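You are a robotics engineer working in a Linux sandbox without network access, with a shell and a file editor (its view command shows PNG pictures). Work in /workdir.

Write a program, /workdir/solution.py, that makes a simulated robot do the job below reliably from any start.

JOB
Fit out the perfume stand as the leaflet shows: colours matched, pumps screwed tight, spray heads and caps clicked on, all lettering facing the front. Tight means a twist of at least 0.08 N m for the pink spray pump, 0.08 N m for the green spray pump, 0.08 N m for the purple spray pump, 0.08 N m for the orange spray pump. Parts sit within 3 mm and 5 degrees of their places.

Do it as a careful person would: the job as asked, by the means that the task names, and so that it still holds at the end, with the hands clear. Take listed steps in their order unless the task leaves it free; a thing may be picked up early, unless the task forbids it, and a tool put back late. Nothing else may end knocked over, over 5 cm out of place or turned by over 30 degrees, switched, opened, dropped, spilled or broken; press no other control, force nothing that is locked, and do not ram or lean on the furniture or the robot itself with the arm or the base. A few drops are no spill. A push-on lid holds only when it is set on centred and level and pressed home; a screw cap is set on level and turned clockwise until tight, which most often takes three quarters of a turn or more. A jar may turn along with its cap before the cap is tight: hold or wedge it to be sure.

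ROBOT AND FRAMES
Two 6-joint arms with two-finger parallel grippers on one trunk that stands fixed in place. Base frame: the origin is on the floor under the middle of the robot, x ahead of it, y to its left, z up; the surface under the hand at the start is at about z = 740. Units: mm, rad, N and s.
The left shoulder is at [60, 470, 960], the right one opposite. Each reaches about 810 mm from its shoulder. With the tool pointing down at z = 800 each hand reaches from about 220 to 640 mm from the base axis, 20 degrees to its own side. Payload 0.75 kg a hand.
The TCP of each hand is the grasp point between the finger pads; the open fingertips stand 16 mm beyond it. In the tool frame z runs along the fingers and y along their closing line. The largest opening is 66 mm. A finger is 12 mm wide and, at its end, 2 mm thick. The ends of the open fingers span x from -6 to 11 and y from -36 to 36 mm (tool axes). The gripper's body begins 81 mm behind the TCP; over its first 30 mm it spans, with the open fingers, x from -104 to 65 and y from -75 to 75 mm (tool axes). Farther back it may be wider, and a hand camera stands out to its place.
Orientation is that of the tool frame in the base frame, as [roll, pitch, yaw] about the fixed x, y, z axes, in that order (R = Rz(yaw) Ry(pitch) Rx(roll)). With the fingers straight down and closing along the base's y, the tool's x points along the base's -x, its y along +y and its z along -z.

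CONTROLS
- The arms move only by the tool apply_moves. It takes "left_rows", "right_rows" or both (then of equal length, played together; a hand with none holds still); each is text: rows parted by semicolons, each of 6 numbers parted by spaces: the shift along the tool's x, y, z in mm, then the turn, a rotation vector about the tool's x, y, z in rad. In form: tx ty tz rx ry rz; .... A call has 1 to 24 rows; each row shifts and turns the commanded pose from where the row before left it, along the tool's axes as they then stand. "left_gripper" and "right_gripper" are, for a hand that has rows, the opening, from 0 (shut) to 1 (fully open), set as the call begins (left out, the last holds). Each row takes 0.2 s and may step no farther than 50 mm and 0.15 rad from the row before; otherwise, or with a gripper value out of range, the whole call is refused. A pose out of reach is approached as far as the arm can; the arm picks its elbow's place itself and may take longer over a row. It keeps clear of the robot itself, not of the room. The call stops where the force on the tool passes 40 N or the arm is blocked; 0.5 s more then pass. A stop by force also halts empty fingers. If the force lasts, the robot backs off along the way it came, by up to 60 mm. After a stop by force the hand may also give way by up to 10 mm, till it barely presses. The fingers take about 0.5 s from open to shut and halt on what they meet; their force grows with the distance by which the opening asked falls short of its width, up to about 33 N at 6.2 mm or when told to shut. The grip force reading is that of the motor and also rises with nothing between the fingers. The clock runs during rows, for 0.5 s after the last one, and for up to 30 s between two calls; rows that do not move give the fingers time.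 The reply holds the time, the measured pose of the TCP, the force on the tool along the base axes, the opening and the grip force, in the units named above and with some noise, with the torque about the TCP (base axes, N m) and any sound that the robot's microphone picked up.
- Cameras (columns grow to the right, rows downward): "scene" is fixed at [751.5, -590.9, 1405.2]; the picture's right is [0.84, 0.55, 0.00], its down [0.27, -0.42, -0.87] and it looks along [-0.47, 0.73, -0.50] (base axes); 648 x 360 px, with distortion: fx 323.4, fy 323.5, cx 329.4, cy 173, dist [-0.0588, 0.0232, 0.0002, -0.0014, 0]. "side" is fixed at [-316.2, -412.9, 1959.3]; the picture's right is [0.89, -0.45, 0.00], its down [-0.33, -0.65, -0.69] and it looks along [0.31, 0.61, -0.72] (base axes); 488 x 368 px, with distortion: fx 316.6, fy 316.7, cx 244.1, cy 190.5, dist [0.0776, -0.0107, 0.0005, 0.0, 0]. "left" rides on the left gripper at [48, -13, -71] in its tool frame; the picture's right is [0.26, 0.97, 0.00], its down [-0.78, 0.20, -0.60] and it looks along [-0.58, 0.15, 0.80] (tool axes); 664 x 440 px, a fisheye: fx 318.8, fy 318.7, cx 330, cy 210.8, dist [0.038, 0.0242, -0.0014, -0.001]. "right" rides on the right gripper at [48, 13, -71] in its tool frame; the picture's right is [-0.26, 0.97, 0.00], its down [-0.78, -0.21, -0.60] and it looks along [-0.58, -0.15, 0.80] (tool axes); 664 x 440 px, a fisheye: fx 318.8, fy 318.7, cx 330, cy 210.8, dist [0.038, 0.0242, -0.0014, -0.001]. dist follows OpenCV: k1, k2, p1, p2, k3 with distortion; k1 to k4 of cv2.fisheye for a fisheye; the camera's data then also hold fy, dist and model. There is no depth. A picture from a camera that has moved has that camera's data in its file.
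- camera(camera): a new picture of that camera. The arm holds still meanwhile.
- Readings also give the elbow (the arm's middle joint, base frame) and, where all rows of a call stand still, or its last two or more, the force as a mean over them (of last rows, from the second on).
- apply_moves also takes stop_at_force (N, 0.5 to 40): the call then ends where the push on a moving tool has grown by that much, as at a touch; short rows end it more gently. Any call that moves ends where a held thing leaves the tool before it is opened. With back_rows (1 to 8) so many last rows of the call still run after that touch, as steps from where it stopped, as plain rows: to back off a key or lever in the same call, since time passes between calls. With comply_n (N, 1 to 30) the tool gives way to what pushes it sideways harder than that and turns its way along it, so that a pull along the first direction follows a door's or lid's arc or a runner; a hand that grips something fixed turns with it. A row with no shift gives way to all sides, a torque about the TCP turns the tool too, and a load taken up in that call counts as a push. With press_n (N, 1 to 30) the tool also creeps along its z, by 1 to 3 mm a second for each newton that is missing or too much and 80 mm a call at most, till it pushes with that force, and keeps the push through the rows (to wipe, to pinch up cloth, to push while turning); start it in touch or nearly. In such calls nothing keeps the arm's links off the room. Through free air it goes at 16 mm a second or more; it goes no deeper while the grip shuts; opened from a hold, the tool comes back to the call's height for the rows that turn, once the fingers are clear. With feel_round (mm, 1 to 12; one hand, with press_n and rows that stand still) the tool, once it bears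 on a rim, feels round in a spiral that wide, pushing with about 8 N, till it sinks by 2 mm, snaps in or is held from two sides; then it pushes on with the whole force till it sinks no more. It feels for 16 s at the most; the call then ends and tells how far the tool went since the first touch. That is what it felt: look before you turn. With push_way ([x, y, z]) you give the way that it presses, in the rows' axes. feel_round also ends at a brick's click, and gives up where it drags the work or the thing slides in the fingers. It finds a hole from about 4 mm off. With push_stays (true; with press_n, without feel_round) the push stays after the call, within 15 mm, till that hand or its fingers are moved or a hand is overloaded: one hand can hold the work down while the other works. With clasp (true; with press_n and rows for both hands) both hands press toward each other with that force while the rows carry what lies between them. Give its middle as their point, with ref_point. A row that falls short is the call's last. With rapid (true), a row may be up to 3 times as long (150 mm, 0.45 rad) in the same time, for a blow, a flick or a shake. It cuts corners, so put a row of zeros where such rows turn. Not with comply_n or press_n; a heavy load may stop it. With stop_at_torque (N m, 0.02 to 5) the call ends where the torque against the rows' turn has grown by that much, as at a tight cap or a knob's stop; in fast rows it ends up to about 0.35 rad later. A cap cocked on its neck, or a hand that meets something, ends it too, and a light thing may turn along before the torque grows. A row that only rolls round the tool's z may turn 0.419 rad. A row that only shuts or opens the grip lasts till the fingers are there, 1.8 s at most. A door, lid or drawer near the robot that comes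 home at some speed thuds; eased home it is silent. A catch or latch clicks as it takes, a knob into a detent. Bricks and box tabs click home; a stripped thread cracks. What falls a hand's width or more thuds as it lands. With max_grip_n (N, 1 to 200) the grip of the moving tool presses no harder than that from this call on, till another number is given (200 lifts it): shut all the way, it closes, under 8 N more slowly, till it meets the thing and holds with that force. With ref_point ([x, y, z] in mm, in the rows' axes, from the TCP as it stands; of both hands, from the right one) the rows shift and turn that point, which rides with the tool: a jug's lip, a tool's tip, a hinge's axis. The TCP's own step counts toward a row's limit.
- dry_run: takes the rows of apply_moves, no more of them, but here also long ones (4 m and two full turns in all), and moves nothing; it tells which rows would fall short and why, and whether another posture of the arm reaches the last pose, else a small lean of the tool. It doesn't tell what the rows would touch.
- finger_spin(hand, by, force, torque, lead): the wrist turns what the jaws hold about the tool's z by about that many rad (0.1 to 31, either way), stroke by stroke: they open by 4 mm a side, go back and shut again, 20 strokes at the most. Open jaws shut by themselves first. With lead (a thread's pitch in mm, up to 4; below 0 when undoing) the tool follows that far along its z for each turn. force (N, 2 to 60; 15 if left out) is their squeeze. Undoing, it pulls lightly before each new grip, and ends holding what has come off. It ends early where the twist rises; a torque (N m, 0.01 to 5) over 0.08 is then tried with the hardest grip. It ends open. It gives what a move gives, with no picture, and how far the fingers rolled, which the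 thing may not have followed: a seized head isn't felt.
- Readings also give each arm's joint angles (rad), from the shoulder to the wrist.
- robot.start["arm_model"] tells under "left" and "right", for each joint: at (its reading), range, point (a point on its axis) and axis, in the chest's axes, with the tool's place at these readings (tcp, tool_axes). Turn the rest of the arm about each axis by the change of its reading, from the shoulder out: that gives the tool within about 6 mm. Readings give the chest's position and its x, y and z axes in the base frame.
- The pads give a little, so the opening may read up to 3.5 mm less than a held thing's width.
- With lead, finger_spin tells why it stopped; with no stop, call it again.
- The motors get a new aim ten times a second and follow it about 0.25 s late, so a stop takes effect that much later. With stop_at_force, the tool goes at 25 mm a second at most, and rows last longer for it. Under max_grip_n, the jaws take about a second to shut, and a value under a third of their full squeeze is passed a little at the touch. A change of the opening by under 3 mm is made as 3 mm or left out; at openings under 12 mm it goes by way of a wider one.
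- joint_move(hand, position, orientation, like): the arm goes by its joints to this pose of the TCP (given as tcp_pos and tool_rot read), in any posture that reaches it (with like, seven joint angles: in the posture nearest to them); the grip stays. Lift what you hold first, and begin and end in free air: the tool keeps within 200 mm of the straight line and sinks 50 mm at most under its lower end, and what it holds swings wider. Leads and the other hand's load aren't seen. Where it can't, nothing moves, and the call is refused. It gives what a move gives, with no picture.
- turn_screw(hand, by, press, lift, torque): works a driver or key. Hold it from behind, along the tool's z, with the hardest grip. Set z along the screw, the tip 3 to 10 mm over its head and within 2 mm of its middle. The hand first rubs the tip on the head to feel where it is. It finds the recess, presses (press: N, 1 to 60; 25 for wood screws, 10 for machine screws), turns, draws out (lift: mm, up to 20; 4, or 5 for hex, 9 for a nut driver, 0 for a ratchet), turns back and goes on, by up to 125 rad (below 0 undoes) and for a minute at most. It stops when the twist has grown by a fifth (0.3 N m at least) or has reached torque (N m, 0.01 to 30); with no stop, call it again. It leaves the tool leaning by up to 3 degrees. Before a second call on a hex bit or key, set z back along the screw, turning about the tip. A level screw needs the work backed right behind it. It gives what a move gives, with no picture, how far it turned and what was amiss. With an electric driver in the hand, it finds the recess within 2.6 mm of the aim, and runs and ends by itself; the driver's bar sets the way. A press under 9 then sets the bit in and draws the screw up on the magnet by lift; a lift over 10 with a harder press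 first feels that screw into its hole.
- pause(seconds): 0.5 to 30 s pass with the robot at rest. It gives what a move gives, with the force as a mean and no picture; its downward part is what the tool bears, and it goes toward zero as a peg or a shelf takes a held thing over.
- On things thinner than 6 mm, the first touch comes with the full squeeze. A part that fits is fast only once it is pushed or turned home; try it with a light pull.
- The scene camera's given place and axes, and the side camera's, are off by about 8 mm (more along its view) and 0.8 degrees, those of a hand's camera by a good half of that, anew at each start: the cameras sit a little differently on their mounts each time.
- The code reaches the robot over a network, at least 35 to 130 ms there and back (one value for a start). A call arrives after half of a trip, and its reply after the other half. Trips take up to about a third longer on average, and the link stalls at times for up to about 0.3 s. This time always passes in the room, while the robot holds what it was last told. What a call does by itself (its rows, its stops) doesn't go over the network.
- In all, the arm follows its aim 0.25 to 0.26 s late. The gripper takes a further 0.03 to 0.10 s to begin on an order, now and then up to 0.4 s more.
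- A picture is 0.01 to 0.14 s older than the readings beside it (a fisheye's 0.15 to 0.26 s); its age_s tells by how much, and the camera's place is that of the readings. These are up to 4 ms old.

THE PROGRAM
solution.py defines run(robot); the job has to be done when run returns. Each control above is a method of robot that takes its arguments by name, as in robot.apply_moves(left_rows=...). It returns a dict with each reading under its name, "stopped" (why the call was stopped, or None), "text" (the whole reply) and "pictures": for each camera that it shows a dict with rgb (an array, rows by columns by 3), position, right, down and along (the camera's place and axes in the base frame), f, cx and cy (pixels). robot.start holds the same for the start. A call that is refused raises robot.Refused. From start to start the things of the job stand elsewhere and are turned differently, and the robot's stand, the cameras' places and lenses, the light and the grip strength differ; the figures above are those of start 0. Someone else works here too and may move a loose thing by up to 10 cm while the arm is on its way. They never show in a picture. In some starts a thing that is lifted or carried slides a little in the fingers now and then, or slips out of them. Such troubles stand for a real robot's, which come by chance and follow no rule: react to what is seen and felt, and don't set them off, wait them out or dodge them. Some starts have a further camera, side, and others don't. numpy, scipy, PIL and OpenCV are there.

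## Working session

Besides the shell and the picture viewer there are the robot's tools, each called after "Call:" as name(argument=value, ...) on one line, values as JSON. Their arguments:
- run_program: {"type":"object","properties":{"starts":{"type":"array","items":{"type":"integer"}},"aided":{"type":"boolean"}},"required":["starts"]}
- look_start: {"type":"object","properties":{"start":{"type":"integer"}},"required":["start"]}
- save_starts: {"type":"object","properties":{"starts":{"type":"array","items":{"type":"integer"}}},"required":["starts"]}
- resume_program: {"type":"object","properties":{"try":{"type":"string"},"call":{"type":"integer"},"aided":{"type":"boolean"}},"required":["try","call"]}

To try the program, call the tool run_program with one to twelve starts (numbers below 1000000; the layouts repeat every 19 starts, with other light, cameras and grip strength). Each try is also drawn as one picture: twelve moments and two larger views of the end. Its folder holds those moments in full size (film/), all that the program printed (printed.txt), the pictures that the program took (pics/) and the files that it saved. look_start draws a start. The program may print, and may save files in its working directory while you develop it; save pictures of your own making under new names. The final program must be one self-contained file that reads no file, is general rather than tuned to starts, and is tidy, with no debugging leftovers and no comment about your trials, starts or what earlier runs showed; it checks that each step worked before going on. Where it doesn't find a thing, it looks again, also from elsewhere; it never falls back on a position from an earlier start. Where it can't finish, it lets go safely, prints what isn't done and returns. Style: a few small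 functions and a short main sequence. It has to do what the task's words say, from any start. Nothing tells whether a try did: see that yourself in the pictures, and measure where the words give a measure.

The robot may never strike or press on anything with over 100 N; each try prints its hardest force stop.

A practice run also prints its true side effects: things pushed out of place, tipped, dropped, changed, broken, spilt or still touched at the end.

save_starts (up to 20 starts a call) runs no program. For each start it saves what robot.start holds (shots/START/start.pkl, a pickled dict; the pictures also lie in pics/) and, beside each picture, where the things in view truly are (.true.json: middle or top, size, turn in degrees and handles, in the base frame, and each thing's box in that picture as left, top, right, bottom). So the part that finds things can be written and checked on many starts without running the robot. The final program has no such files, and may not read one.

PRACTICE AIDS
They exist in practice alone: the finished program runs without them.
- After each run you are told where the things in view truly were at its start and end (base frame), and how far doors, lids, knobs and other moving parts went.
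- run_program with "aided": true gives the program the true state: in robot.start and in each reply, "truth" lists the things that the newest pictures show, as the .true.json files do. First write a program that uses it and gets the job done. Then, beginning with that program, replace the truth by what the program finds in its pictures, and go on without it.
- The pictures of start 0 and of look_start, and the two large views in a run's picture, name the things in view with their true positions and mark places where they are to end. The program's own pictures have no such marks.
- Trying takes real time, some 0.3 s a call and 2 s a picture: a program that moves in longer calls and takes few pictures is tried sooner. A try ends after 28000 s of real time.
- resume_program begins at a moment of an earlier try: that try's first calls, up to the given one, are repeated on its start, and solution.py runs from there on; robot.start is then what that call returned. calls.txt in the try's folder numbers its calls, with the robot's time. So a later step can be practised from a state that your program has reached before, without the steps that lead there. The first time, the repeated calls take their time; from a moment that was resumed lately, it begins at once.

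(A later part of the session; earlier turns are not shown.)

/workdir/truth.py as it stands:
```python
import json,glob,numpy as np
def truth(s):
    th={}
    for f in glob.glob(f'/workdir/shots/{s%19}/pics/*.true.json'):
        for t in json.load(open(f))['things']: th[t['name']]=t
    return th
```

```bash
cd /workdir && cat src/e_parts.py src/g_plan.py src/h_bench.py dev.py fake.py
```

```text
# ---------------------------------------------------------------- the parts and how they look

COLOURS = ('pink', 'green', 'purple', 'orange')
RING = np.column_stack([f(np.arange(32) * np.pi / 16) for f in (np.cos, np.sin, np.zeros_like)])


def drum(radius, low, high, bevel=0.0):
    return np.vstack([r * RING + z * Z for r, z in ((radius - bevel, low), (radius, low + bevel),
                                                    (radius, high - bevel), (radius - bevel, high))])


def block(x, y, low, high, bevel=0.0):
    half, signs = np.array([x, y, (high - low) / 2]), np.array(list(itertools.product((-1, 1), repeat=3)))
    return np.vstack([signs * (half - bevel * (1 - axis)) for axis in np.eye(3)]) + (low + high) / 2 * Z


# Convex pieces of each kind of part, and whether they are painted. The front is towards -y.
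PIECES = {
    'bottle': [(block(15.9, 15.9, 0, 58.2, 1.3), True), (drum(7.5, 58.2, 70, 0.8), False)],
    'pump': [(drum(12.3, 0, 2), True), (drum(9.6, 2, 14.8, 0.7), True), (drum(5, 14.8, 17.8), True),
             (drum(1.9, 17.8, 27, 0.3), False), (drum(3.2, -11, 0), False), (drum(1.5, -48, -11), False)],
    'head': [(drum(6.2, 0, 14.2, 0.5), True)],
    'cap': [(drum(13.1, 0, 39.4, 1.0), True)],
    'plate': [(block(60, 1.5, 0, 22), True)],
}


def outlines(view, pose, pieces, spacing=3.0):
    """Points and tangents on each piece's outline that no other piece hides, and the outlines in pixels."""
    eye = carry(inv(pose), view.eye[:3, 3])
    chains, polygons = [], []
    for corners, _ in pieces:
        ahead = unit(corners.mean(0) - eye)
        across = unit(np.cross(ahead, (0.6, 0.7, 0.1)))
        flat = (corners - eye) @ np.array([across, np.cross(ahead, across)]).T / ((corners - eye) @ ahead)[:, None]
        hull = cv2.convexHull((flat * 320).astype(np.float32), clockwise=True, returnPoints=False)[:, 0]
        loop = np.r_[hull, hull[0]]
        length = np.r_[0, np.cumsum(norm(np.diff(flat[loop], axis=0), axis=1))] * 320
        at = np.linspace(0, length[-1], int(length[-1] / spacing) + 6, endpoint=False)
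        side = np.searchsorted(length, at, 'right') - 1
        edges = corners[loop[side + 1]] - corners[loop[side]]
        points = corners[loop[side]] + edges * ((at - length[side]) / np.diff(length)[side])[:, None]
        chains.append((points, unit(edges)))
        polygons.append(view.project(carry(pose, points)).astype(np.float32))
    seen = []
    for i, (points, tangents) in enumerate(chains):
        keep = np.ones(len(points), bool)
        for j, (corners, painted) in enumerate(pieces):
            low, high = corners[:, 2].min(), corners[:, 2].max()
            behind = (eye[2] > high) if pieces[i][0][:, 2].mean() > high else (eye[2] < low)
            if j != i and not (behind and painted != pieces[i][1]):
                keep &= np.array([cv2.pointPolygonTest(polygons[j], tuple(map(float, p)), True) < -1.5 for p in polygons[i]])
        seen.append((points[keep], tangents[keep]))
    return seen, polygons


TINTS = {'pink': (315, 365, 0.24), 'green': (85, 170, 0.24), 'purple': (245, 298, 0.24), 'orange': (5, 30, 0.5),
         'gold': (32, 56, 0.52), 'wood': (27, 60, 0.13)}
LABEL = {name: i for i, name in enumerate([*TINTS, 'grey', 'glare', 'hidden'])}


def labels_of(colours, white):
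    """Sorts pixels by hue and saturation."""
    hue, saturation, value = np.moveaxis(cv2.cvtColor((colours / white).astype(np.float32), cv2.COLOR_RGB2HSV), -1, 0)
    labels = np.full(hue.shape, LABEL['grey'], np.uint8)
    labels[colours.min(-1) > 215] = LABEL['glare']
    for name, (low, high, least) in reversed(TINTS.items()):
        labels[((hue - low) % 360 < high - low) & (saturation > least) & (saturation * value > 7)] = LABEL[name]
    return labels


def white_of(views, stand):
    """The colour that the grey top of the stand has in these pictures."""
    grid = carry(stand, level_grid(np.arange(-115, 115, 3), np.r_[-38, -35, -22, -18, -14, -10, 34, 38], 0))
    colours = np.vstack([image[free] for image, free in (view.from_above(grid) for view in views)])
    return np.median(colours / colours.mean(1, keepdims=True), 0)


def paint_edge(view, colour, painted):
    def strength(profile):
        labels = labels_of(profile, view.arm.white)
        own, other = labels == LABEL[colour], (labels < LABEL['wood']) & (labels != LABEL[colour])
        inside, outside = own[:, :-8] | own[:, 2:-6], own[:, 8:]
        gate = np.where(outside, 0.1, np.where(inside, 1, 0.3)) if painted else np.where(own[:, :-8], 0.1, 0.6)
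        return np.minimum(any_edge(profile), 0.25 + 0.2 * any_edge(profile)) * gate * ~other[:, :-8]
    return strength


def part_edges(views, colour, pieces):
    return lambda pose, reach: [Edges(view, pose, points, tangents, paint_edge(view, colour, painted), reach)
                                for view in views
                                for (points, tangents), (_, painted) in zip(outlines(view, pose, pieces)[0], pieces)
                                if len(points)]


class Part:
    """A loose part. Its pose is None until it has been seen."""

    def __init__(self, kind, colour):
        self.kind, self.colour, self.name = kind, colour, '%s %s' % (colour, kind)
        self.pieces, self.pose, self.fitted = PIECES[kind], None, False
        self.corners = np.vstack([corners for corners, _ in self.pieces])

    def solids(self):
        return [] if self.pose is None else [carry(self.pose, corners) for corners, _ in self.pieces]

    def middle(self):
        return carry(self.pose, self.pieces[0][0].mean(0))


# ---------------------------------------------------------------- room to move, and the choice of grasps

CELL, MAP_CORNER, MAP_SIZE = 2.0, np.array([-100, -900]), (550, 900)
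BASE_PLATE = block(140, 800, TABLE, 833) + 38 * X
PAD = 0.0
BODY = np.array([(x, y, z) for z, xs, ys in (
    (-81, np.linspace(-104, 65, 9), np.linspace(-75, 75, 8)), (-111, (-104, 65), np.linspace(-75, 75, 8)),
    (-150, (-60, 0, 60), (-60, 0, 60)), (-200, (-50, 0, 50), (-50, 0, 50)), (-60, (30, 50, 70), (-30, 0, 30)))
    for x in xs for y in ys])

# Where each kind is held: height on the part, depth beyond the tool point, width, spare room a side, force.
Hold = collections.namedtuple('Hold', 'height depth width spare force')
HOLDS = {'bottle': Hold(46, 5, 32, 6, 25), 'pump': Hold(10.5, 10, 19.2, 6, 25), 'head': Hold(8.5, 10, 12.4, 5, 25),
         'cap': Hold(26, 5, 26, 4, 20), 'plate': Hold(17, 10.5, 3, 4, 25)}


def cells(points):
    return (np.asarray(points)[..., :2] - MAP_CORNER) / CELL


def finger_points(opening):
    """Points all over both fingers, in the tool frame."""
    corners = fingers(opening)
    shares = np.array([0, 0.08, 0.17, 0.3, 0.45, 0.65, 0.85])[:, None, None, None]
    sections = np.concatenate([corners[:, 0] + shares * (corners[:, 1] - corners[:, 0]), corners[:, 1:].swapaxes(0, 1)])
    weights = np.array([[(1 - a) * (1 - b), (1 - a) * b, a * (1 - b), a * b] for a in np.linspace(0, 1, 4) for b in (0, 0.5, 1)])
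    return (weights @ sections).reshape(-1, 3)


class Room:
    """Height maps of the things on the table, widened by margins."""

    def __init__(self, floor, solids):
        heights = floor.copy()
        for corners in sorted(solids, key=lambda corners: corners[:, 2].max()):
            hull = cv2.convexHull((cells(corners)[:, ::-1] * 8).round().astype(np.int32))
            cv2.fillConvexPoly(heights, hull, float(corners[:, 2].max()), shift=3)
        heights = np.maximum(heights, floor)
        self.tight, self.easy, self.wide = (cv2.dilate(heights, cv2.getStructuringElement(cv2.MORPH_ELLIPSE, (n, n)))
                                            for n in (3, 7, 15))

    @staticmethod
    def gap(heights, poses, points):
        """For each pose, how far its points stay above a height map."""
        spots = points @ poses[..., :3, :3].swapaxes(-1, -2) + poses[..., None, :3, 3]
        i, j = np.moveaxis(np.clip(cells(spots) + 0.5, 0, np.subtract(MAP_SIZE, 1)).astype(int), -1, 0)
        return (spots[..., 2] - heights[i, j]).min(-1)

    def headroom(self, poses, opening, load=None):
        """How far the hand and its load could sink and still travel safely."""
        points = np.vstack([finger_points(opening)[::2], BODY] + ([] if load is None else [load]))
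        return self.gap(self.wide, poses, points) - 15


def route(arm, goal, room, opening, load=None):
    """A joint path to a pose that keeps clear of everything, by rising and pulling in if need be."""
    ends = np.array([arm.tool(), goal])
    inward = unit((arm.shoulder - ends[:, :3, 3]) * [1, 1, 0])
    least = min(room.headroom(ends, opening, load).min(), 0) - 1
    for rise, pull in ((0, 0), (25, 0), (25, 25), (60, 25), (60, 70), (110, 50), (110, 120), (160, 100), (160, 200)):
        turns = ends.copy()
        turns[:, :3, 3] += rise * Z + pull * inward
        stops = np.vstack([arm.joints, arm.solve(turns), arm.solve(goal)])
        if within_limits(stops[1:], -0.08).all():
            path = joint_path(stops)
            steps = np.vstack([np.linspace(a, b, 3)[1:] for a, b in zip([arm.joints, *path], path)])
            if room.headroom(np.array([arm.tool(q) for q in steps]), opening, load).min() >= least:
                return path
    raise NoWay('the %s hand finds no free way' % arm.side)


def grasps_of(kind):
    """Tool poses in the part's frame: from above and leaning about the closing line."""
    hold = HOLDS[kind]
    spins = np.arange(0, 360, {'bottle': 90, 'plate': 180}.get(kind, 15))
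    leans = np.r_[0, np.outer([5, 10, 15, 20, 30, 40, 50, 60, 75, 90, 105], [1, -1]).ravel()]
    return np.array([frame(rad(spin) * Z, hold.height * Z) @ frame(rad(180 + lean) * Y) @ shift(-PAD, 0, -hold.depth)
                     for spin in spins for lean in leans])


def hand_costs(arms, tools, room, opening, load_depth=0.0):
    """For each arm and tool pose, how awkward it is to come down to it. Infinite where that cannot be done."""
    costs = np.full((len(arms), len(tools)), np.inf)
    usable = np.flatnonzero((abs(tools[:, 2, 1]) < 0.14) & (tools[:, 2, 2] < -0.35))
    usable = usable[np.any([arm.reaches(tools[usable], 0.03) for arm in arms], 0)]
    if not len(usable):
        return costs
    tools, tips = tools[usable], finger_points(opening)
    free = (room.gap(room.tight, tools, tips) > 0.5) & (room.gap(room.wide, tools, BODY) > 4)
    cost = 3 * np.arccos(-tools[:, 2, 2].clip(-1, 1)) + 4 * abs(tools[:, 2, 1]) + 1.5 * (room.gap(room.easy, tools, tips) < 0.5)
    hovers = tools.copy()
    hovers[:, 2, 3] += np.maximum(load_depth - room.headroom(tools, opening), 55)
    for row, arm in zip(costs, arms):
        joints = np.array([arm.solve(tools), arm.solve(hovers)])
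        margins = np.minimum(joints - LOWEST, HIGHEST - joints).min(0)
        strain = (np.clip(1 - margins / 0.35, 0, 1) ** 2).sum(1) + 0.1 * abs(joints[0, :, 5])
        row[usable] = np.where(free & (margins > 0.03).all(1), cost + 2 * strain, np.inf)
    return costs


def first_leg(costs, start, goals, rests):
    """The hand and grasp (as an index) and the pose to carry a part to: a goal, else a rest on the way to one."""
    poses, table = [pose for pose, _ in goals], np.array([costs(pose) + extra for pose, extra in goals])
    here, rest_table, best = costs(start), None, (np.inf, None, None)
    for _ in range(4):
        i, grasp = np.unravel_index(np.argmin(table + here), table.shape)
        if table[i, grasp] + here[grasp] < best[0]:
            best = table[i, grasp] + here[grasp], grasp, poses[i]
        if best[0] < 9 or not rests:
            break
        rest_table = np.array([costs(pose) for pose in rests]) if rest_table is None else rest_table
        poses, table = rests, rest_table + (rest_table + table.min(0)).min(1, keepdims=True) + 4
    if best[1] is None:
        raise Trouble('no hand can take it there')
    return best[1:]


# ---------------------------------------------------------------- the bench: moving about and looking

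def down(heading=0.0, pitch=0.0, roll=0.0, at=(0, 0, 0)):
    """A pose with the fingers down and the camera looking along the heading."""
    return frame(heading * Z, at) @ frame(-pitch * Y) @ frame(roll * X) @ frame(np.pi * Y)


def gaze(point, distance, heading, pitch, roll=0.0):
    """A tool pose from which the camera sees a point clear of the fingers."""
    return down(heading, pitch, roll, point) @ shift(0.24 * distance - 48, 0, 71 - distance)


class Bench:
    """The arms and all that is known about the things on the table."""

    def __init__(self, robot):
        self.arms = [Arm(robot, side) for side in ('left', 'right')]
        self.parts = {(kind, colour): Part(kind, colour) for kind in ('bottle', 'pump', 'head', 'cap') for colour in COLOURS}
        self.parts['plate', 'gold'] = Part('plate', 'gold')
        self.stand, self.fixtures, self.views = None, [BASE_PLATE], []
        self.floor = np.full(MAP_SIZE, TABLE + 100, np.float32)
        self.out, self.held, self.hold = set(self.arms), None, None

    def solids(self, *without):
        return [solid for part in self.parts.values() if part not in without for solid in part.solids()]

    def room(self, *without):
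        stand = [] if self.stand is None else [carry(self.stand, block(120, 42.5, -30, 0))]
        return Room(self.floor, self.fixtures + stand + self.solids(self.held, *without))

    def load(self):
        return None if self.held is None else carry(self.hold, self.held.corners[::5])

    def park(self, arm):
        if arm in self.out:
            arm.follow(route(arm, down(at=(290, 500 * arm.sign, 1020)), self.room(), arm.opening, self.load()))
            self.out.remove(arm)

    def move(self, arm, goal, opening=None, rest=0):
        """Takes a hand to a pose, with the other one out of its way."""
        for other in self.out - {arm}:
            self.park(other)
        self.out.add(arm)
        path = route(arm, goal, self.room(), max(arm.opening, opening or 0), self.load())
        last = path[-2] if len(path) > 1 else arm.joints
        path = [*path[:-1], (last + 3 * path[-1]) / 4, path[-1]]
        arm.follow(path, rest, **({} if opening is None else {arm.side + '_gripper': opening / OPEN}))

    def look(self, arm, poses):
        """A picture from the first of these poses that the hand can safely take, or None."""
        poses, room = np.array(poses), self.room()
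        opening = OPEN if self.held is None else arm.opening
        for pose in poses[arm.reaches(poses, 0.04) & (room.headroom(poses, opening, self.load()) > 0)][:4]:
            try:
                self.move(arm, pose, OPEN if self.held is None else None, rest=2)
            except NoWay:
                continue
            return View(arm)

    def look_along(self, arm, tool):
        """Two pictures of the place that a tool pose aims at, from its left and its right."""
        views = [self.look(arm, [shift(z=up) @ tool @ shift(-ahead, side * aside, -back) for back in (55, 75, 100, 130, 170)
                                 for aside, ahead, up in ((28, 15, 0), (28, 0, 20), (10, 30, 10), (10, -10, 0), (0, 0, 40))])
                 for side in (1, -1)]
        return [view for view in views if view]


def circle_stand(bench, arm):
    """Pictures of the stand from many sides."""
    centre = bench.stand[:3, 3]
    bearing = np.arctan2(*(centre - arm.shoulder)[1::-1])
    outward = np.array([np.sin(bearing), -np.cos(bearing), 0])
    for turn, pitch, roll, distance in ((0, 0, 0, 290), (60, 0, 0, 230), (100, 0, 20, 250), (45, 30, 0, 270),
                                        (0, 35, 0, 300), (-45, 25, 0, 260), (-100, 0, -20, 250), (-60, 0, 0, 230)):
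        view = bench.look(arm, [frame(rad(lean) * outward, centre) @ gaze((0, 0, 0), distance + more, bearing + rad(turn), rad(pitch), rad(roll))
                                for more in (0, 30, 60) for lean in range(0, 40, 5)])
        if view:
            yield view


OVERVIEW = ((230, 400, 0, 0), (390, 390, 12, 10), (390, 220, 12, 0), (230, 230, 0, 0), (230, 60, 0, 0), (360, 50, 12, -15))


def overview(bench, arm, height=1000):
    """Pictures of this arm's half of the table."""
    views = [bench.look(arm, [down(rad(heading) * arm.sign, rad(pitch), 0, (x, y * arm.sign, height))])
             for x, y, pitch, heading in OVERVIEW]
    return [view for view in views if view]


def survey(bench):
    """Finds the stand and calibrates both arms on it."""
    for height in (1000, 1060):
        bench.views = [view for arm in bench.arms for view in overview(bench, arm, height)]
        sightings = [found for found in map(spot_stand, bench.views) if found]
        if sightings:
            break
    else:
        raise Trouble('the stand is not to be seen')
    bench.stand, (rim, _) = max(sightings, key=lambda found: found[1][1].hits().sum())
    stand_marks = [edges for _, marks in sightings for edges in marks]
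    finger_marks = [finger_edges(view) for view in bench.views]
    bench.stand = calibrate(bench.arms, bench.stand, stand_marks, finger_marks)
    for arm in bench.arms[::-1]:
        for view in circle_stand(bench, arm):
            bench.views.append(view)
            found = spot_stand(view, bench.stand) or spot_stand(view)
            stand_marks += found[1] if found else []
        bench.stand = calibrate(bench.arms, bench.stand, stand_marks, finger_marks)
    for view in bench.views:
        view.place()
    for arm in bench.arms:
        arm.white = white_of([view for view in bench.views if view.arm is arm], bench.stand)
import pickle,glob,json,os,sys,time
from mont import mont
from truth import truth
exec(''.join(open(f).read() for f in sorted(glob.glob('/workdir/src/*.py'))))
np.set_printoptions(precision=2, suppress=True, linewidth=200)
class FakeRobot:
    def __init__(s,start): s.start=start
def startof(s): return pickle.load(open(f'/workdir/shots/{s}/start.pkl','rb'))
def draw(view,edges=(),s=1,gamma=1,mask=False):
    im=(255*(view.image[...,::-1]/255).clip(0,1)**gamma).astype('u1')
    im=cv2.resize(im,None,fx=s,fy=s,interpolation=cv2.INTER_CUBIC)
    if mask:
        c,_=cv2.findContours(cv2.resize(view.free,None,fx=s,fy=s).astype('u1'),cv2.RETR_LIST,cv2.CHAIN_APPROX_NONE);cv2.drawContours(im,c,-1,(255,255,0),1)
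    for e in edges:
        if e.view is not view: continue
        for u,hit,fr in zip(e.found-e.offsets[:,None]*e.normals,e.hits(),e.free):
            cv2.circle(im,tuple(np.round((u+.5)*s-.5).astype(int)),1,(0,255,0) if hit else (0,0,255) if fr else (255,0,0),-1)
    return im
def load(run,errors=True):
    D=pickle.load(open(glob.glob(f'/workdir/runs/{run}/dev.pkl')[0],'rb'))
    arms={h:Arm(FakeRobot(D['start']),h) for h in ('left','right')};views=[]
    if errors and 'errors' in D:
        for a,e in zip(arms.values(),D['errors']): a.errors=e
    for i,v in enumerate(D['views']):
        a=arms[v['side']];a.joints,a.opening=v['joints'],v['opening']
        w=View(a,{**v['picture'],'rgb':cv2.imdecode(v['picture']['rgb'],1)});w.tag=v['tag'];w.index=i;w.truth=v['truth'];views.append(w)
    return D,arms,views
def crop(v,p,mm=55,size=300,im=None,s=1):
    u=v.project(np.array(p,float));r=mm*320/norm(np.array(p)-v.eye[:3,3])
    up=v.project(np.array(p,float)+Z)-u;a=np.arctan2(up[0],-up[1]);k=size/2/r/s;u=(u+.5)*s-.5
    R=k*np.array([[np.cos(a),np.sin(a)],[-np.sin(a),np.cos(a)]])
    return cv2.warpAffine(v.image[...,::-1].clip(0,255).astype('u1') if im is None else im,np.c_[R,size/2-R@u],(size,size),flags=cv2.INTER_CUBIC)
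HEIGHT={'bottle':(0,70),'pump':(-48,27),'head':(0,14),'cap':(0,39),'plate':(0,22)}
def true_pose(t):
    k=t['name'].split()[-1];lo,hi=HEIGHT[k]
    return frame(rad(t['yaw'])*Z,t['centre'])@shift(z=-(lo+hi)/2)
def prep(run):
    D,arms,views=load(run)
    for a in arms.values(): a.white=white_of([v for v in views if v.arm is a and v.tag=='survey'],D['stand'])
    return D,arms,views
# kinematic stand-in for the robot, for offline checks of the motion code
from dev import *
class Sim:
    def __init__(s,st):
        s.start=st;s.pose={h:read_pose(st,h) for h in('left','right')};s.op={h:66. for h in s.pose};s.calls=0;s.rows=0
    def reply(s):
        r={'stopped':None,'time':0,'text':''}
        for h,P in s.pose.items(): r[h+'_tcp_pos']=P[:3,3];r[h+'_tool_rot']=Rotation.from_matrix(P[:3,:3]).as_euler('xyz');r[h+'_opening']=s.op[h]
        return r
    def apply_moves(s,**k):
        s.calls+=1
        for h in s.pose:
            if h+'_rows' in k:
                for row in k[h+'_rows'].split(';'):
                    v=np.array(row.split(),float);assert norm(v[:3])<=50 and norm(v[3:])<=.15;s.pose[h]=s.pose[h]@frame(v[3:],v[:3]);s.rows+=1
                if h+'_gripper' in k: s.op[h]=k[h+'_gripper']*66
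        return s.reply()
    def camera(s,camera): return {'pictures':s.start['pictures']}
if __name__=='__main__':
    FRICTION[:]=0
    for n in range(19):
        r=Sim(startof(n));b=Bench(r);tr=truth(n)['tester stand'];t=time.time()
        vs=[len(overview(b,a)) for a in b.arms];b.stand=frame(rad(tr['yaw'])*Z,(*tr['centre'][:2],770))
        print(n,vs,[len(list(circle_stand(b,a))) for a in b.arms[::-1]],r.calls,r.rows,round(time.time()-t,1),[read_pose(r.start,h)[:3,3].round() for h in r.pose])
```

```bash
cd /workdir; for s in 12 0; do echo == $s; cut -c1-230 runs/012_start$s/trace.txt; done
```

```text
== 12
PICK purple bottle left lean 30.0
   TRUE purple bottle ([476.0, 246.0, 783.0], -127.0, 0, [748.0, 818.0])
   measure purple bottle [0.8  1.12 0.28] [0.08 0.08 0.15] [(83, 111), (48, 51), (70, 113), (50, 50)]
154 down [ 0.18 -0.03  0.41] [-0.   0.   0.1] F[ 3. -0.  4.] M-0.19 o44.1 g0  
156 shut [-0.31 -0.14 -0.8 ] [-0.1  0.2  0.1] F[0. 1. 6.] M-0.1 o31.3 g23  
157 lifted [-0.14  1.22 -3.28] [0.5 0.2 0.2] F[ 0.  0. -9.] M0.17 o31.3 g24  
   TRUE purple bottle ([450.0, -41.0, 825.0], -103.0, 0, [790.0, 860.0])
   in hand [0.28 0.35 0.02] [ 0.02  0.55 -0.44] [0.12 0.14 0.14] [(80, 101), (61, 61)]
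   in hand [0.15 0.47 0.16] [-0.41  0.49 -0.65] [0.12 0.07 0.15] [(77, 101), (61, 61)]
   stand [-0.17  0.24  0.04] [-0.04  0.04 -0.07] [0.06 0.09 0.13] [(50, 51), (72, 83), (57, 62), (105, 122)]
170 above [-0.56 -0.32 16.25] [ 0.1  0.1 -0.2] F[ 4. -6.  2.] M-0.11 o31.3 g24  
171 push 14.0 0 [-0.2  -0.1  16.05] [-0.  -0.1 -0.3] F[-1. -0.  2.] M-0.14 o31.3 g23  
173 push 0.0 3 [-0.4   0.18  2.04] [-0.1  0.2  0. ] F[-0. -0.  3.] M-0.13 o31.3 g23  
175 open  F[ 4. -4. -3.] M-0.04 o44.3 g0  
   TRUE purple bottle ([412.0, -73.0, 785.0], -103.0, 0, [750.0, 820.0])
PICK purple pump right lean 0.0
   TRUE purple pump ([490.0, -243.0, 791.0], -90.0, 0, [754.0, 829.0])
   measure purple pump [-1.5   0.18  1.83] [0.09 0.06 0.28] [(35, 41), (20, 20), (21, 21), (39, 39), (3, 16), (13, 20)]
196 down [-0.02  0.27 -2.64] [ 0.4  0.4 -0.1] F[-0.  0.  3.] M0.03 o30.9 g0  
198 shut [-0.55 -1.23 -2.98] [ 0.   0.4 -0. ] F[0. 1. 3.] M0.04 o22.3 g23  
200 lifted [-1.13 -1.46 -0.44] [0.2 0.2 0.1] F[-2. -1. -7.] M-0.06 o22.3 g23  
   TRUE purple pump ([431.0, -93.0, 878.0], -65.0, 1, [840.0, 916.0])
   in hand [-0.09 -0.15  1.31] [ 0.   -0.24  0.  ] [0.19 0.06 0.28] [(28, 29), (28, 28), (23, 33), (19, 19)]
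   in hand [ 0.16 -0.03  1.07] [ 0.07 -0.43 -0.07] [0.18 0.06 0.28] [(28, 28), (29, 29), (24, 33), (19, 19)]
   stand [-0.44 -0.16  0.46] [0.05 0.02 0.06] [0.07 0.13 0.25] [(46, 48), (86, 89), (44, 52), (80, 97)]
   site [-1.06  0.21  2.05] [-1.03  0.21  2.05] [0.16 0.16 0.27] [(70, 88), (40, 40), (70, 85), (39, 39)]
210 above [-0.99  0.92 54.83] [ 0.1  0.2 -0. ] F[4. 5. 3.] M0.02 o22.3 g23  
212 push 48.0 0 [-0.37 -0.08 50.74] [ 0.1  0.1 -0. ] F[4. 5. 4.] M0.04 o22.3 g23  
215 push 12.0 0 [ 1.28 -0.89 14.57] [-0.1 -0.3  0.1] F[2. 4. 4.] M-0.05 o22.3 g23  
217 push 0.0 2 [ 1.1  -1.04  0.29] [-0.1 -0.4 -0.2] F[5. 4. 3.] M0.03 o22.3 g23  
220 open  F[-5. -4. -3.] M-0.02 o31.3 g0  
   TRUE purple pump ([412.0, -73.0, 802.0], -66.0, 0, [765.0, 840.0])
SCREW right 0 22
234 at pump [ 1.34 -0.39 -0.42] [ 0.2 -0.1  0.1] F[2. 2. 2.] M0.0 o31.3 g0  
236 shut [ 1.14 -0.68 -0.82] [ 0.1 -0.   0.1] F[0. 2. 4.] M0.03 o18.9 g10  
240 turn 75 lag 7.3 [-0.07 -1.45 -1.32] [-0.1  0.4  0.2] F[4. 6. 4.] M0.09 o18.9 g11  
243 turn 150 lag 12.1 [ 0.83 -0.97 -0.52] [0.1 0.1 0.5] F[-0.  1. -6.] M0.06 o18.9 g10  
   TRUE purple pump ([413.0, -74.0, 803.0], 144.0, 1, [765.0, 840.0])
247 turn 225 lag 10.7 [ 0.45 -0.46 -2.31] [0.1 0.1 0.5] F[-1.  0.  4.] M0.08 o18.9 g10  
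251 turn 300 lag 9.0 [ 0.35 -0.57 -1.61] [0.2 0.  0.4] F[ 0. -0. -7.] M0.03 o18.9 g10  
   TRUE purple pump ([412.0, -74.0, 802.0], -6.0, 1, [764.0, 839.0])
252 turn 315 lag 8.0 [1.23 0.33 1.6 ] [0.2 0.1 0.3] F[-1. -1. -8.] M0.13 o18.9 g10  
   TRUE purple pump ([412.0, -74.0, 805.0], -21.0, 1, [767.0, 842.0])
271 back [-0.17  0.32  0.58] [ 0.1 -0.   0.4] F[ 8.  9. -0.] M-0.02 o30.0 g0  
273 shut [-1.52 -1.47  0.33] [-0.6  0.2  0.4] F[8. 9. 2.] M0.01 o18.7 g18  
277 turn 390 lag 4.3 [-3.83 -0.36  0.71] [-0.7  0.2  0.8] F[2. 4. 0.] M0.12 o18.5 g18  
281 turn 465 lag 3.6 [-0.89  0.64  0.86] [-0.4  0.2  0.4] F[-6. -6.  1.] M0.1 o18.5 g18  
   TRUE purple pump ([410.0, -75.0, 800.0], -166.0, 3, [761.0, 838.0])
285 turn 540 lag 16.0 [-0.92 -1.07  1.34] [-0.6  0.2  1.1] F[ 4.  5. -7.] M0.14 o18.5 g17  
288 turn 615 lag 14.3 [-0.04 -2.29  2.32] [-0.6 -0.   0.9] F[13. 16. -3.] M0.17 o18.7 g18  
   TRUE purple pump ([412.0, -74.0, 800.0], 112.0, 0, [762.0, 837.0])
290 turn 630 lag 4.3 [-0.42 -1.67  0.73] [-0.5  0.1  0.3] F[-1. -2.  2.] M0.08 o18.7 g18  
   TRUE purple pump ([412.0, -73.0, 798.0], 113.0, 1, [761.0, 836.0])
310 back [-0.36  0.83  1.71] [ 0.4  0.2 -0. ] F[ 2.  2. -0.] M0.09 o29.6 g0  
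312 shut [-0.56  0.83  1.71] [ 0.4  0.2 -0.2] F[1. 2. 0.] M0.07 o18.5 g30  
316 turn 705 lag 10.2 [-1.17  1.04  1.6 ] [0.3 0.3 0.3] F[-2. -2.  0.] M0.21 o18.5 g30  
   TRUE purple pump ([412.0, -74.0, 798.0], 113.0, 0, [760.0, 835.0])
PICK purple head right lean 0.0
   TRUE purple head ([338.0, -347.0, 755.0], -33.0, 0, [748.0, 762.0])
   measure purple head [-2.41 -0.39 -0.28] [0.12 0.1  0.35] [(34, 41), (29, 40)]
330 down [-0.43 -0.02 -0.49] [ 0.2 -0.2  0.1] F[2. 2. 5.] M0.01 o22.7 g0  
332 shut [-0.52  0.09 -0.59] [ 0.2 -0.2  0.1] F[ 0. -0.  5.] M-0.03 o12.2 g23  
334 lifted [-1.21  0.08 -0.71] [0.1 0.8 0.3] F[-4. -1. -8.] M0.02 o12.2 g23  
   TRUE purple head ([444.0, -81.0, 892.0], -13.0, 1, [885.0, 900.0])
   in hand [0.43 0.05 0.03] [-0.15  0.56 -0.01] [0.54 0.14 0.74] [(27, 31)]
   in hand [ 0.19 -0.06  0.33] [-0.07 -0.27 -0.  ] [0.54 0.13 0.74] [(31, 31)]
   stand [-0.4  -0.31  0.69] [-0.05 -0.01 -0.13] [0.07 0.15 0.24] [(47, 47), (86, 94), (57, 57), (71, 101)]
   site [-0.66 -0.33  1.99] [-0.69 -0.29  1.99] [0.16 0.15 0.29] [(73, 88), (10, 18), (78, 87), (13, 18)]
347 above [-1.03  0.34  5.41] [-0.1  0.7  0. ] F[-5. -6.  2.] M0.07 o12.0 g23  
348 push 4.0 0 [-0.39 -0.38  2.81] [-0.2  0.2 -0.2] F[-6. -6.  2.] M0.03 o12.0 g23  
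349 push 2.0 0 [1.46 1.19 1.33] [ 0.4 -0.4 -0.2] F[5. 5. 4.] M-0.04 o12.0 g23  
350 push 0.3 3 [0.95 0.41 0.32] [ 0.2 -0.2 -0.2] F[2. 4. 6.] M0.0 o12.0 g23  
350    rel [-0.08  0.75  0.32] [ 0.1  0.5 -0.2] F[2. 4. 6.] M0.0 o12.0 g23  
357 above [ 0.77 -0.11  5.27] [ 0.1 -0.  -0.2] F[-0. -0.  1.] M0.01 o12.0 g23  
358 push 4.0 0 [0.21 0.11 4.68] [-0.1  0.1  0. ] F[-5. -5.  1.] M0.01 o12.0 g23  
359 push 2.0 0 [-0.37  0.92  3.51] [0.2 0.2 0.3] F[5. 5. 4.] M-0.02 o12.0 g23  
360 push 2.5 3 [-0.27 -0.27  0.98] [-0.1  0.2  0. ] F[-2. -3.  2.] M0.0 o12.0 g23  
360    rel [ 0.5  -0.38  0.98] [-0.   0.2 -0.1] F[-2. -3.  2.] M0.0 o12.0 g23  
364 above [ 0.05 -0.21  6.96] [ 0.1 -0.  -0.1] F[4. 4. 3.] M0.0 o12.0 g23  
365 push 4.0 0 [-0.39 -0.19  4.56] [-0. -0. -0.] F[4. 3. 4.] M0.04 o12.0 g23  
367 push 2.0 0 [-0.58 -0.29  1.53] [-0.4 -0.2  0.1] F[-2. -2.  2.] M0.01 o12.0 g23  
368 push 0.5 3 [ 0.05 -0.66 -0.22] [-0.1  0.2  0. ] F[-0. -1.  6.] M0.0 o12.0 g23  
368    rel [ 0.1  -0.87 -0.22] [ 0.   0.2 -0.1] F[-0. -1.  6.] M0.0 o12.0 g23  
   TRUE purple head ([412.0, -75.0, 841.0], -13.0, 0, [834.0, 848.0])
369 push -1.2 6 [ 0.15 -0.08 -0.84] [-0.1 -0.1  0. ] F[3. 4. 9.] M0.03 o12.0 g23  
371 push -1.8 9 [-0.22 -0.36 -3.1 ] [0.2 0.2 0. ] F[-2. -2. 10.] M0.0 o12.0 g23  
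372 push -4.1 12 [-0.   -0.25 -6.52] [-0.3  0.1  0. ] F[ 0. -1. 12.] M-0.02 o12.0 g23  heard: snap
375 open  F[-3. -3. -2.] M-0.03 o22.1 g0  
   TRUE purple head ([412.0, -74.0, 835.0], -13.0, 1, [828.0, 842.0])
== 0
PICK green bottle left lean 0.0
   TRUE green bottle ([356.0, 369.0, 783.0], -77.0, 0, [748.0, 818.0])
   measure green bottle [-2.79 -0.83  0.76] [0.07 0.07 0.13] [(59, 117), (55, 55), (87, 119), (52, 52)]
128 down [-0.32  0.5   0.14] [-0.6 -0.3 -0. ] F[ 4. -2.  3.] M-0.06 o43.9 g0  
131 shut [-0.04  1.8  -0.27] [-0.5 -0.3 -0.1] F[ 5. -3.  8.] M-0.05 o31.3 g22  
132 lifted [-0.56  2.13 -1.73] [-0.4 -0.3 -0. ] F[-1. -0. -9.] M0.06 o31.3 g22  
   TRUE green bottle ([372.0, 38.0, 838.0], 110.0, 0, [803.0, 873.0])
   in hand [-0.67  0.15  0.68] [0.19 0.21 0.04] [0.1  0.05 0.14] [(73, 114), (75, 86)]
   in hand [-0.67 -0.02  0.61] [ 0.7   0.13 -0.25] [0.13 0.09 0.14] [(52, 114), (72, 86)]
   stand [0.16 0.11 0.4 ] [-0.01  0.01  0.05] [0.1 0.1 0.2] [(20, 20), (43, 47), (25, 25), (58, 69)]
152 above [ 0.64 -0.42 22.72] [-0.2  0.4 -0.2] F[-1.  0. -0.] M-0.01 o31.3 g23  
154 push 14.0 0 [-1.18  0.82 17.43] [-0.1  0.   0.2] F[ 1. -3.  6.] M-0.02 o31.3 g22  
156 push 0.0 3 [-1.13  0.9   0.34] [0.1 0.  0.2] F[ 2. -4.  6.] M0.16 o31.3 g23  
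158 open  F[-0.  0. -2.] M0.02 o44.5 g0  
   TRUE green bottle ([394.0, 63.0, 785.0], 110.0, 0, [750.0, 820.0])
PICK green pump right lean 15.0
   TRUE green pump ([490.0, -228.0, 791.0], -90.0, 0, [754.0, 829.0])
   measure green pump [2.76 1.07 0.47] [0.17 0.1  0.35] [(24, 37), (1, 19), (18, 22), (37, 37), (6, 18), (20, 21)]
178 down [ 0.18 -0.15 -0.82] [ 0.3  0.6 -0.2] F[-11.  -6.   2.] M-0.01 o31.0 g0  
180 shut [ 2.67  0.64 -0.31] [ 0.5 -0.1 -0.1] F[-2. -1.  2.] M0.02 o18.7 g22  
182 lifted [ 2.98 -0.3   0.5 ] [ 0.  -0.4  0.1] F[-1. -1. -7.] M-0.01 o18.7 g23  
   TRUE green pump ([414.0, 37.0, 874.0], -55.0, 0, [837.0, 912.0])
   in hand [-0.75 -0.17  1.18] [-0.29 -0.22  0.16] [0.18 0.1  0.35] [(30, 33), (14, 16), (31, 33), (30, 33)]
   in hand [-1.06 -0.26  1.55] [-0.3  -0.2   0.08] [0.17 0.09 0.34] [(33, 33), (15, 16), (28, 33), (31, 33)]
   stand [ 0.04  0.03 -0.44] [0.12 0.09 0.03] [0.09 0.13 0.19] [(61, 66), (79, 95), (71, 71), (112, 124)]
   site [-0.12  0.18  0.87] [-0.09  0.25  0.87] [0.17 0.19 0.28] [(61, 84), (37, 39), (56, 88), (39, 39)]
```

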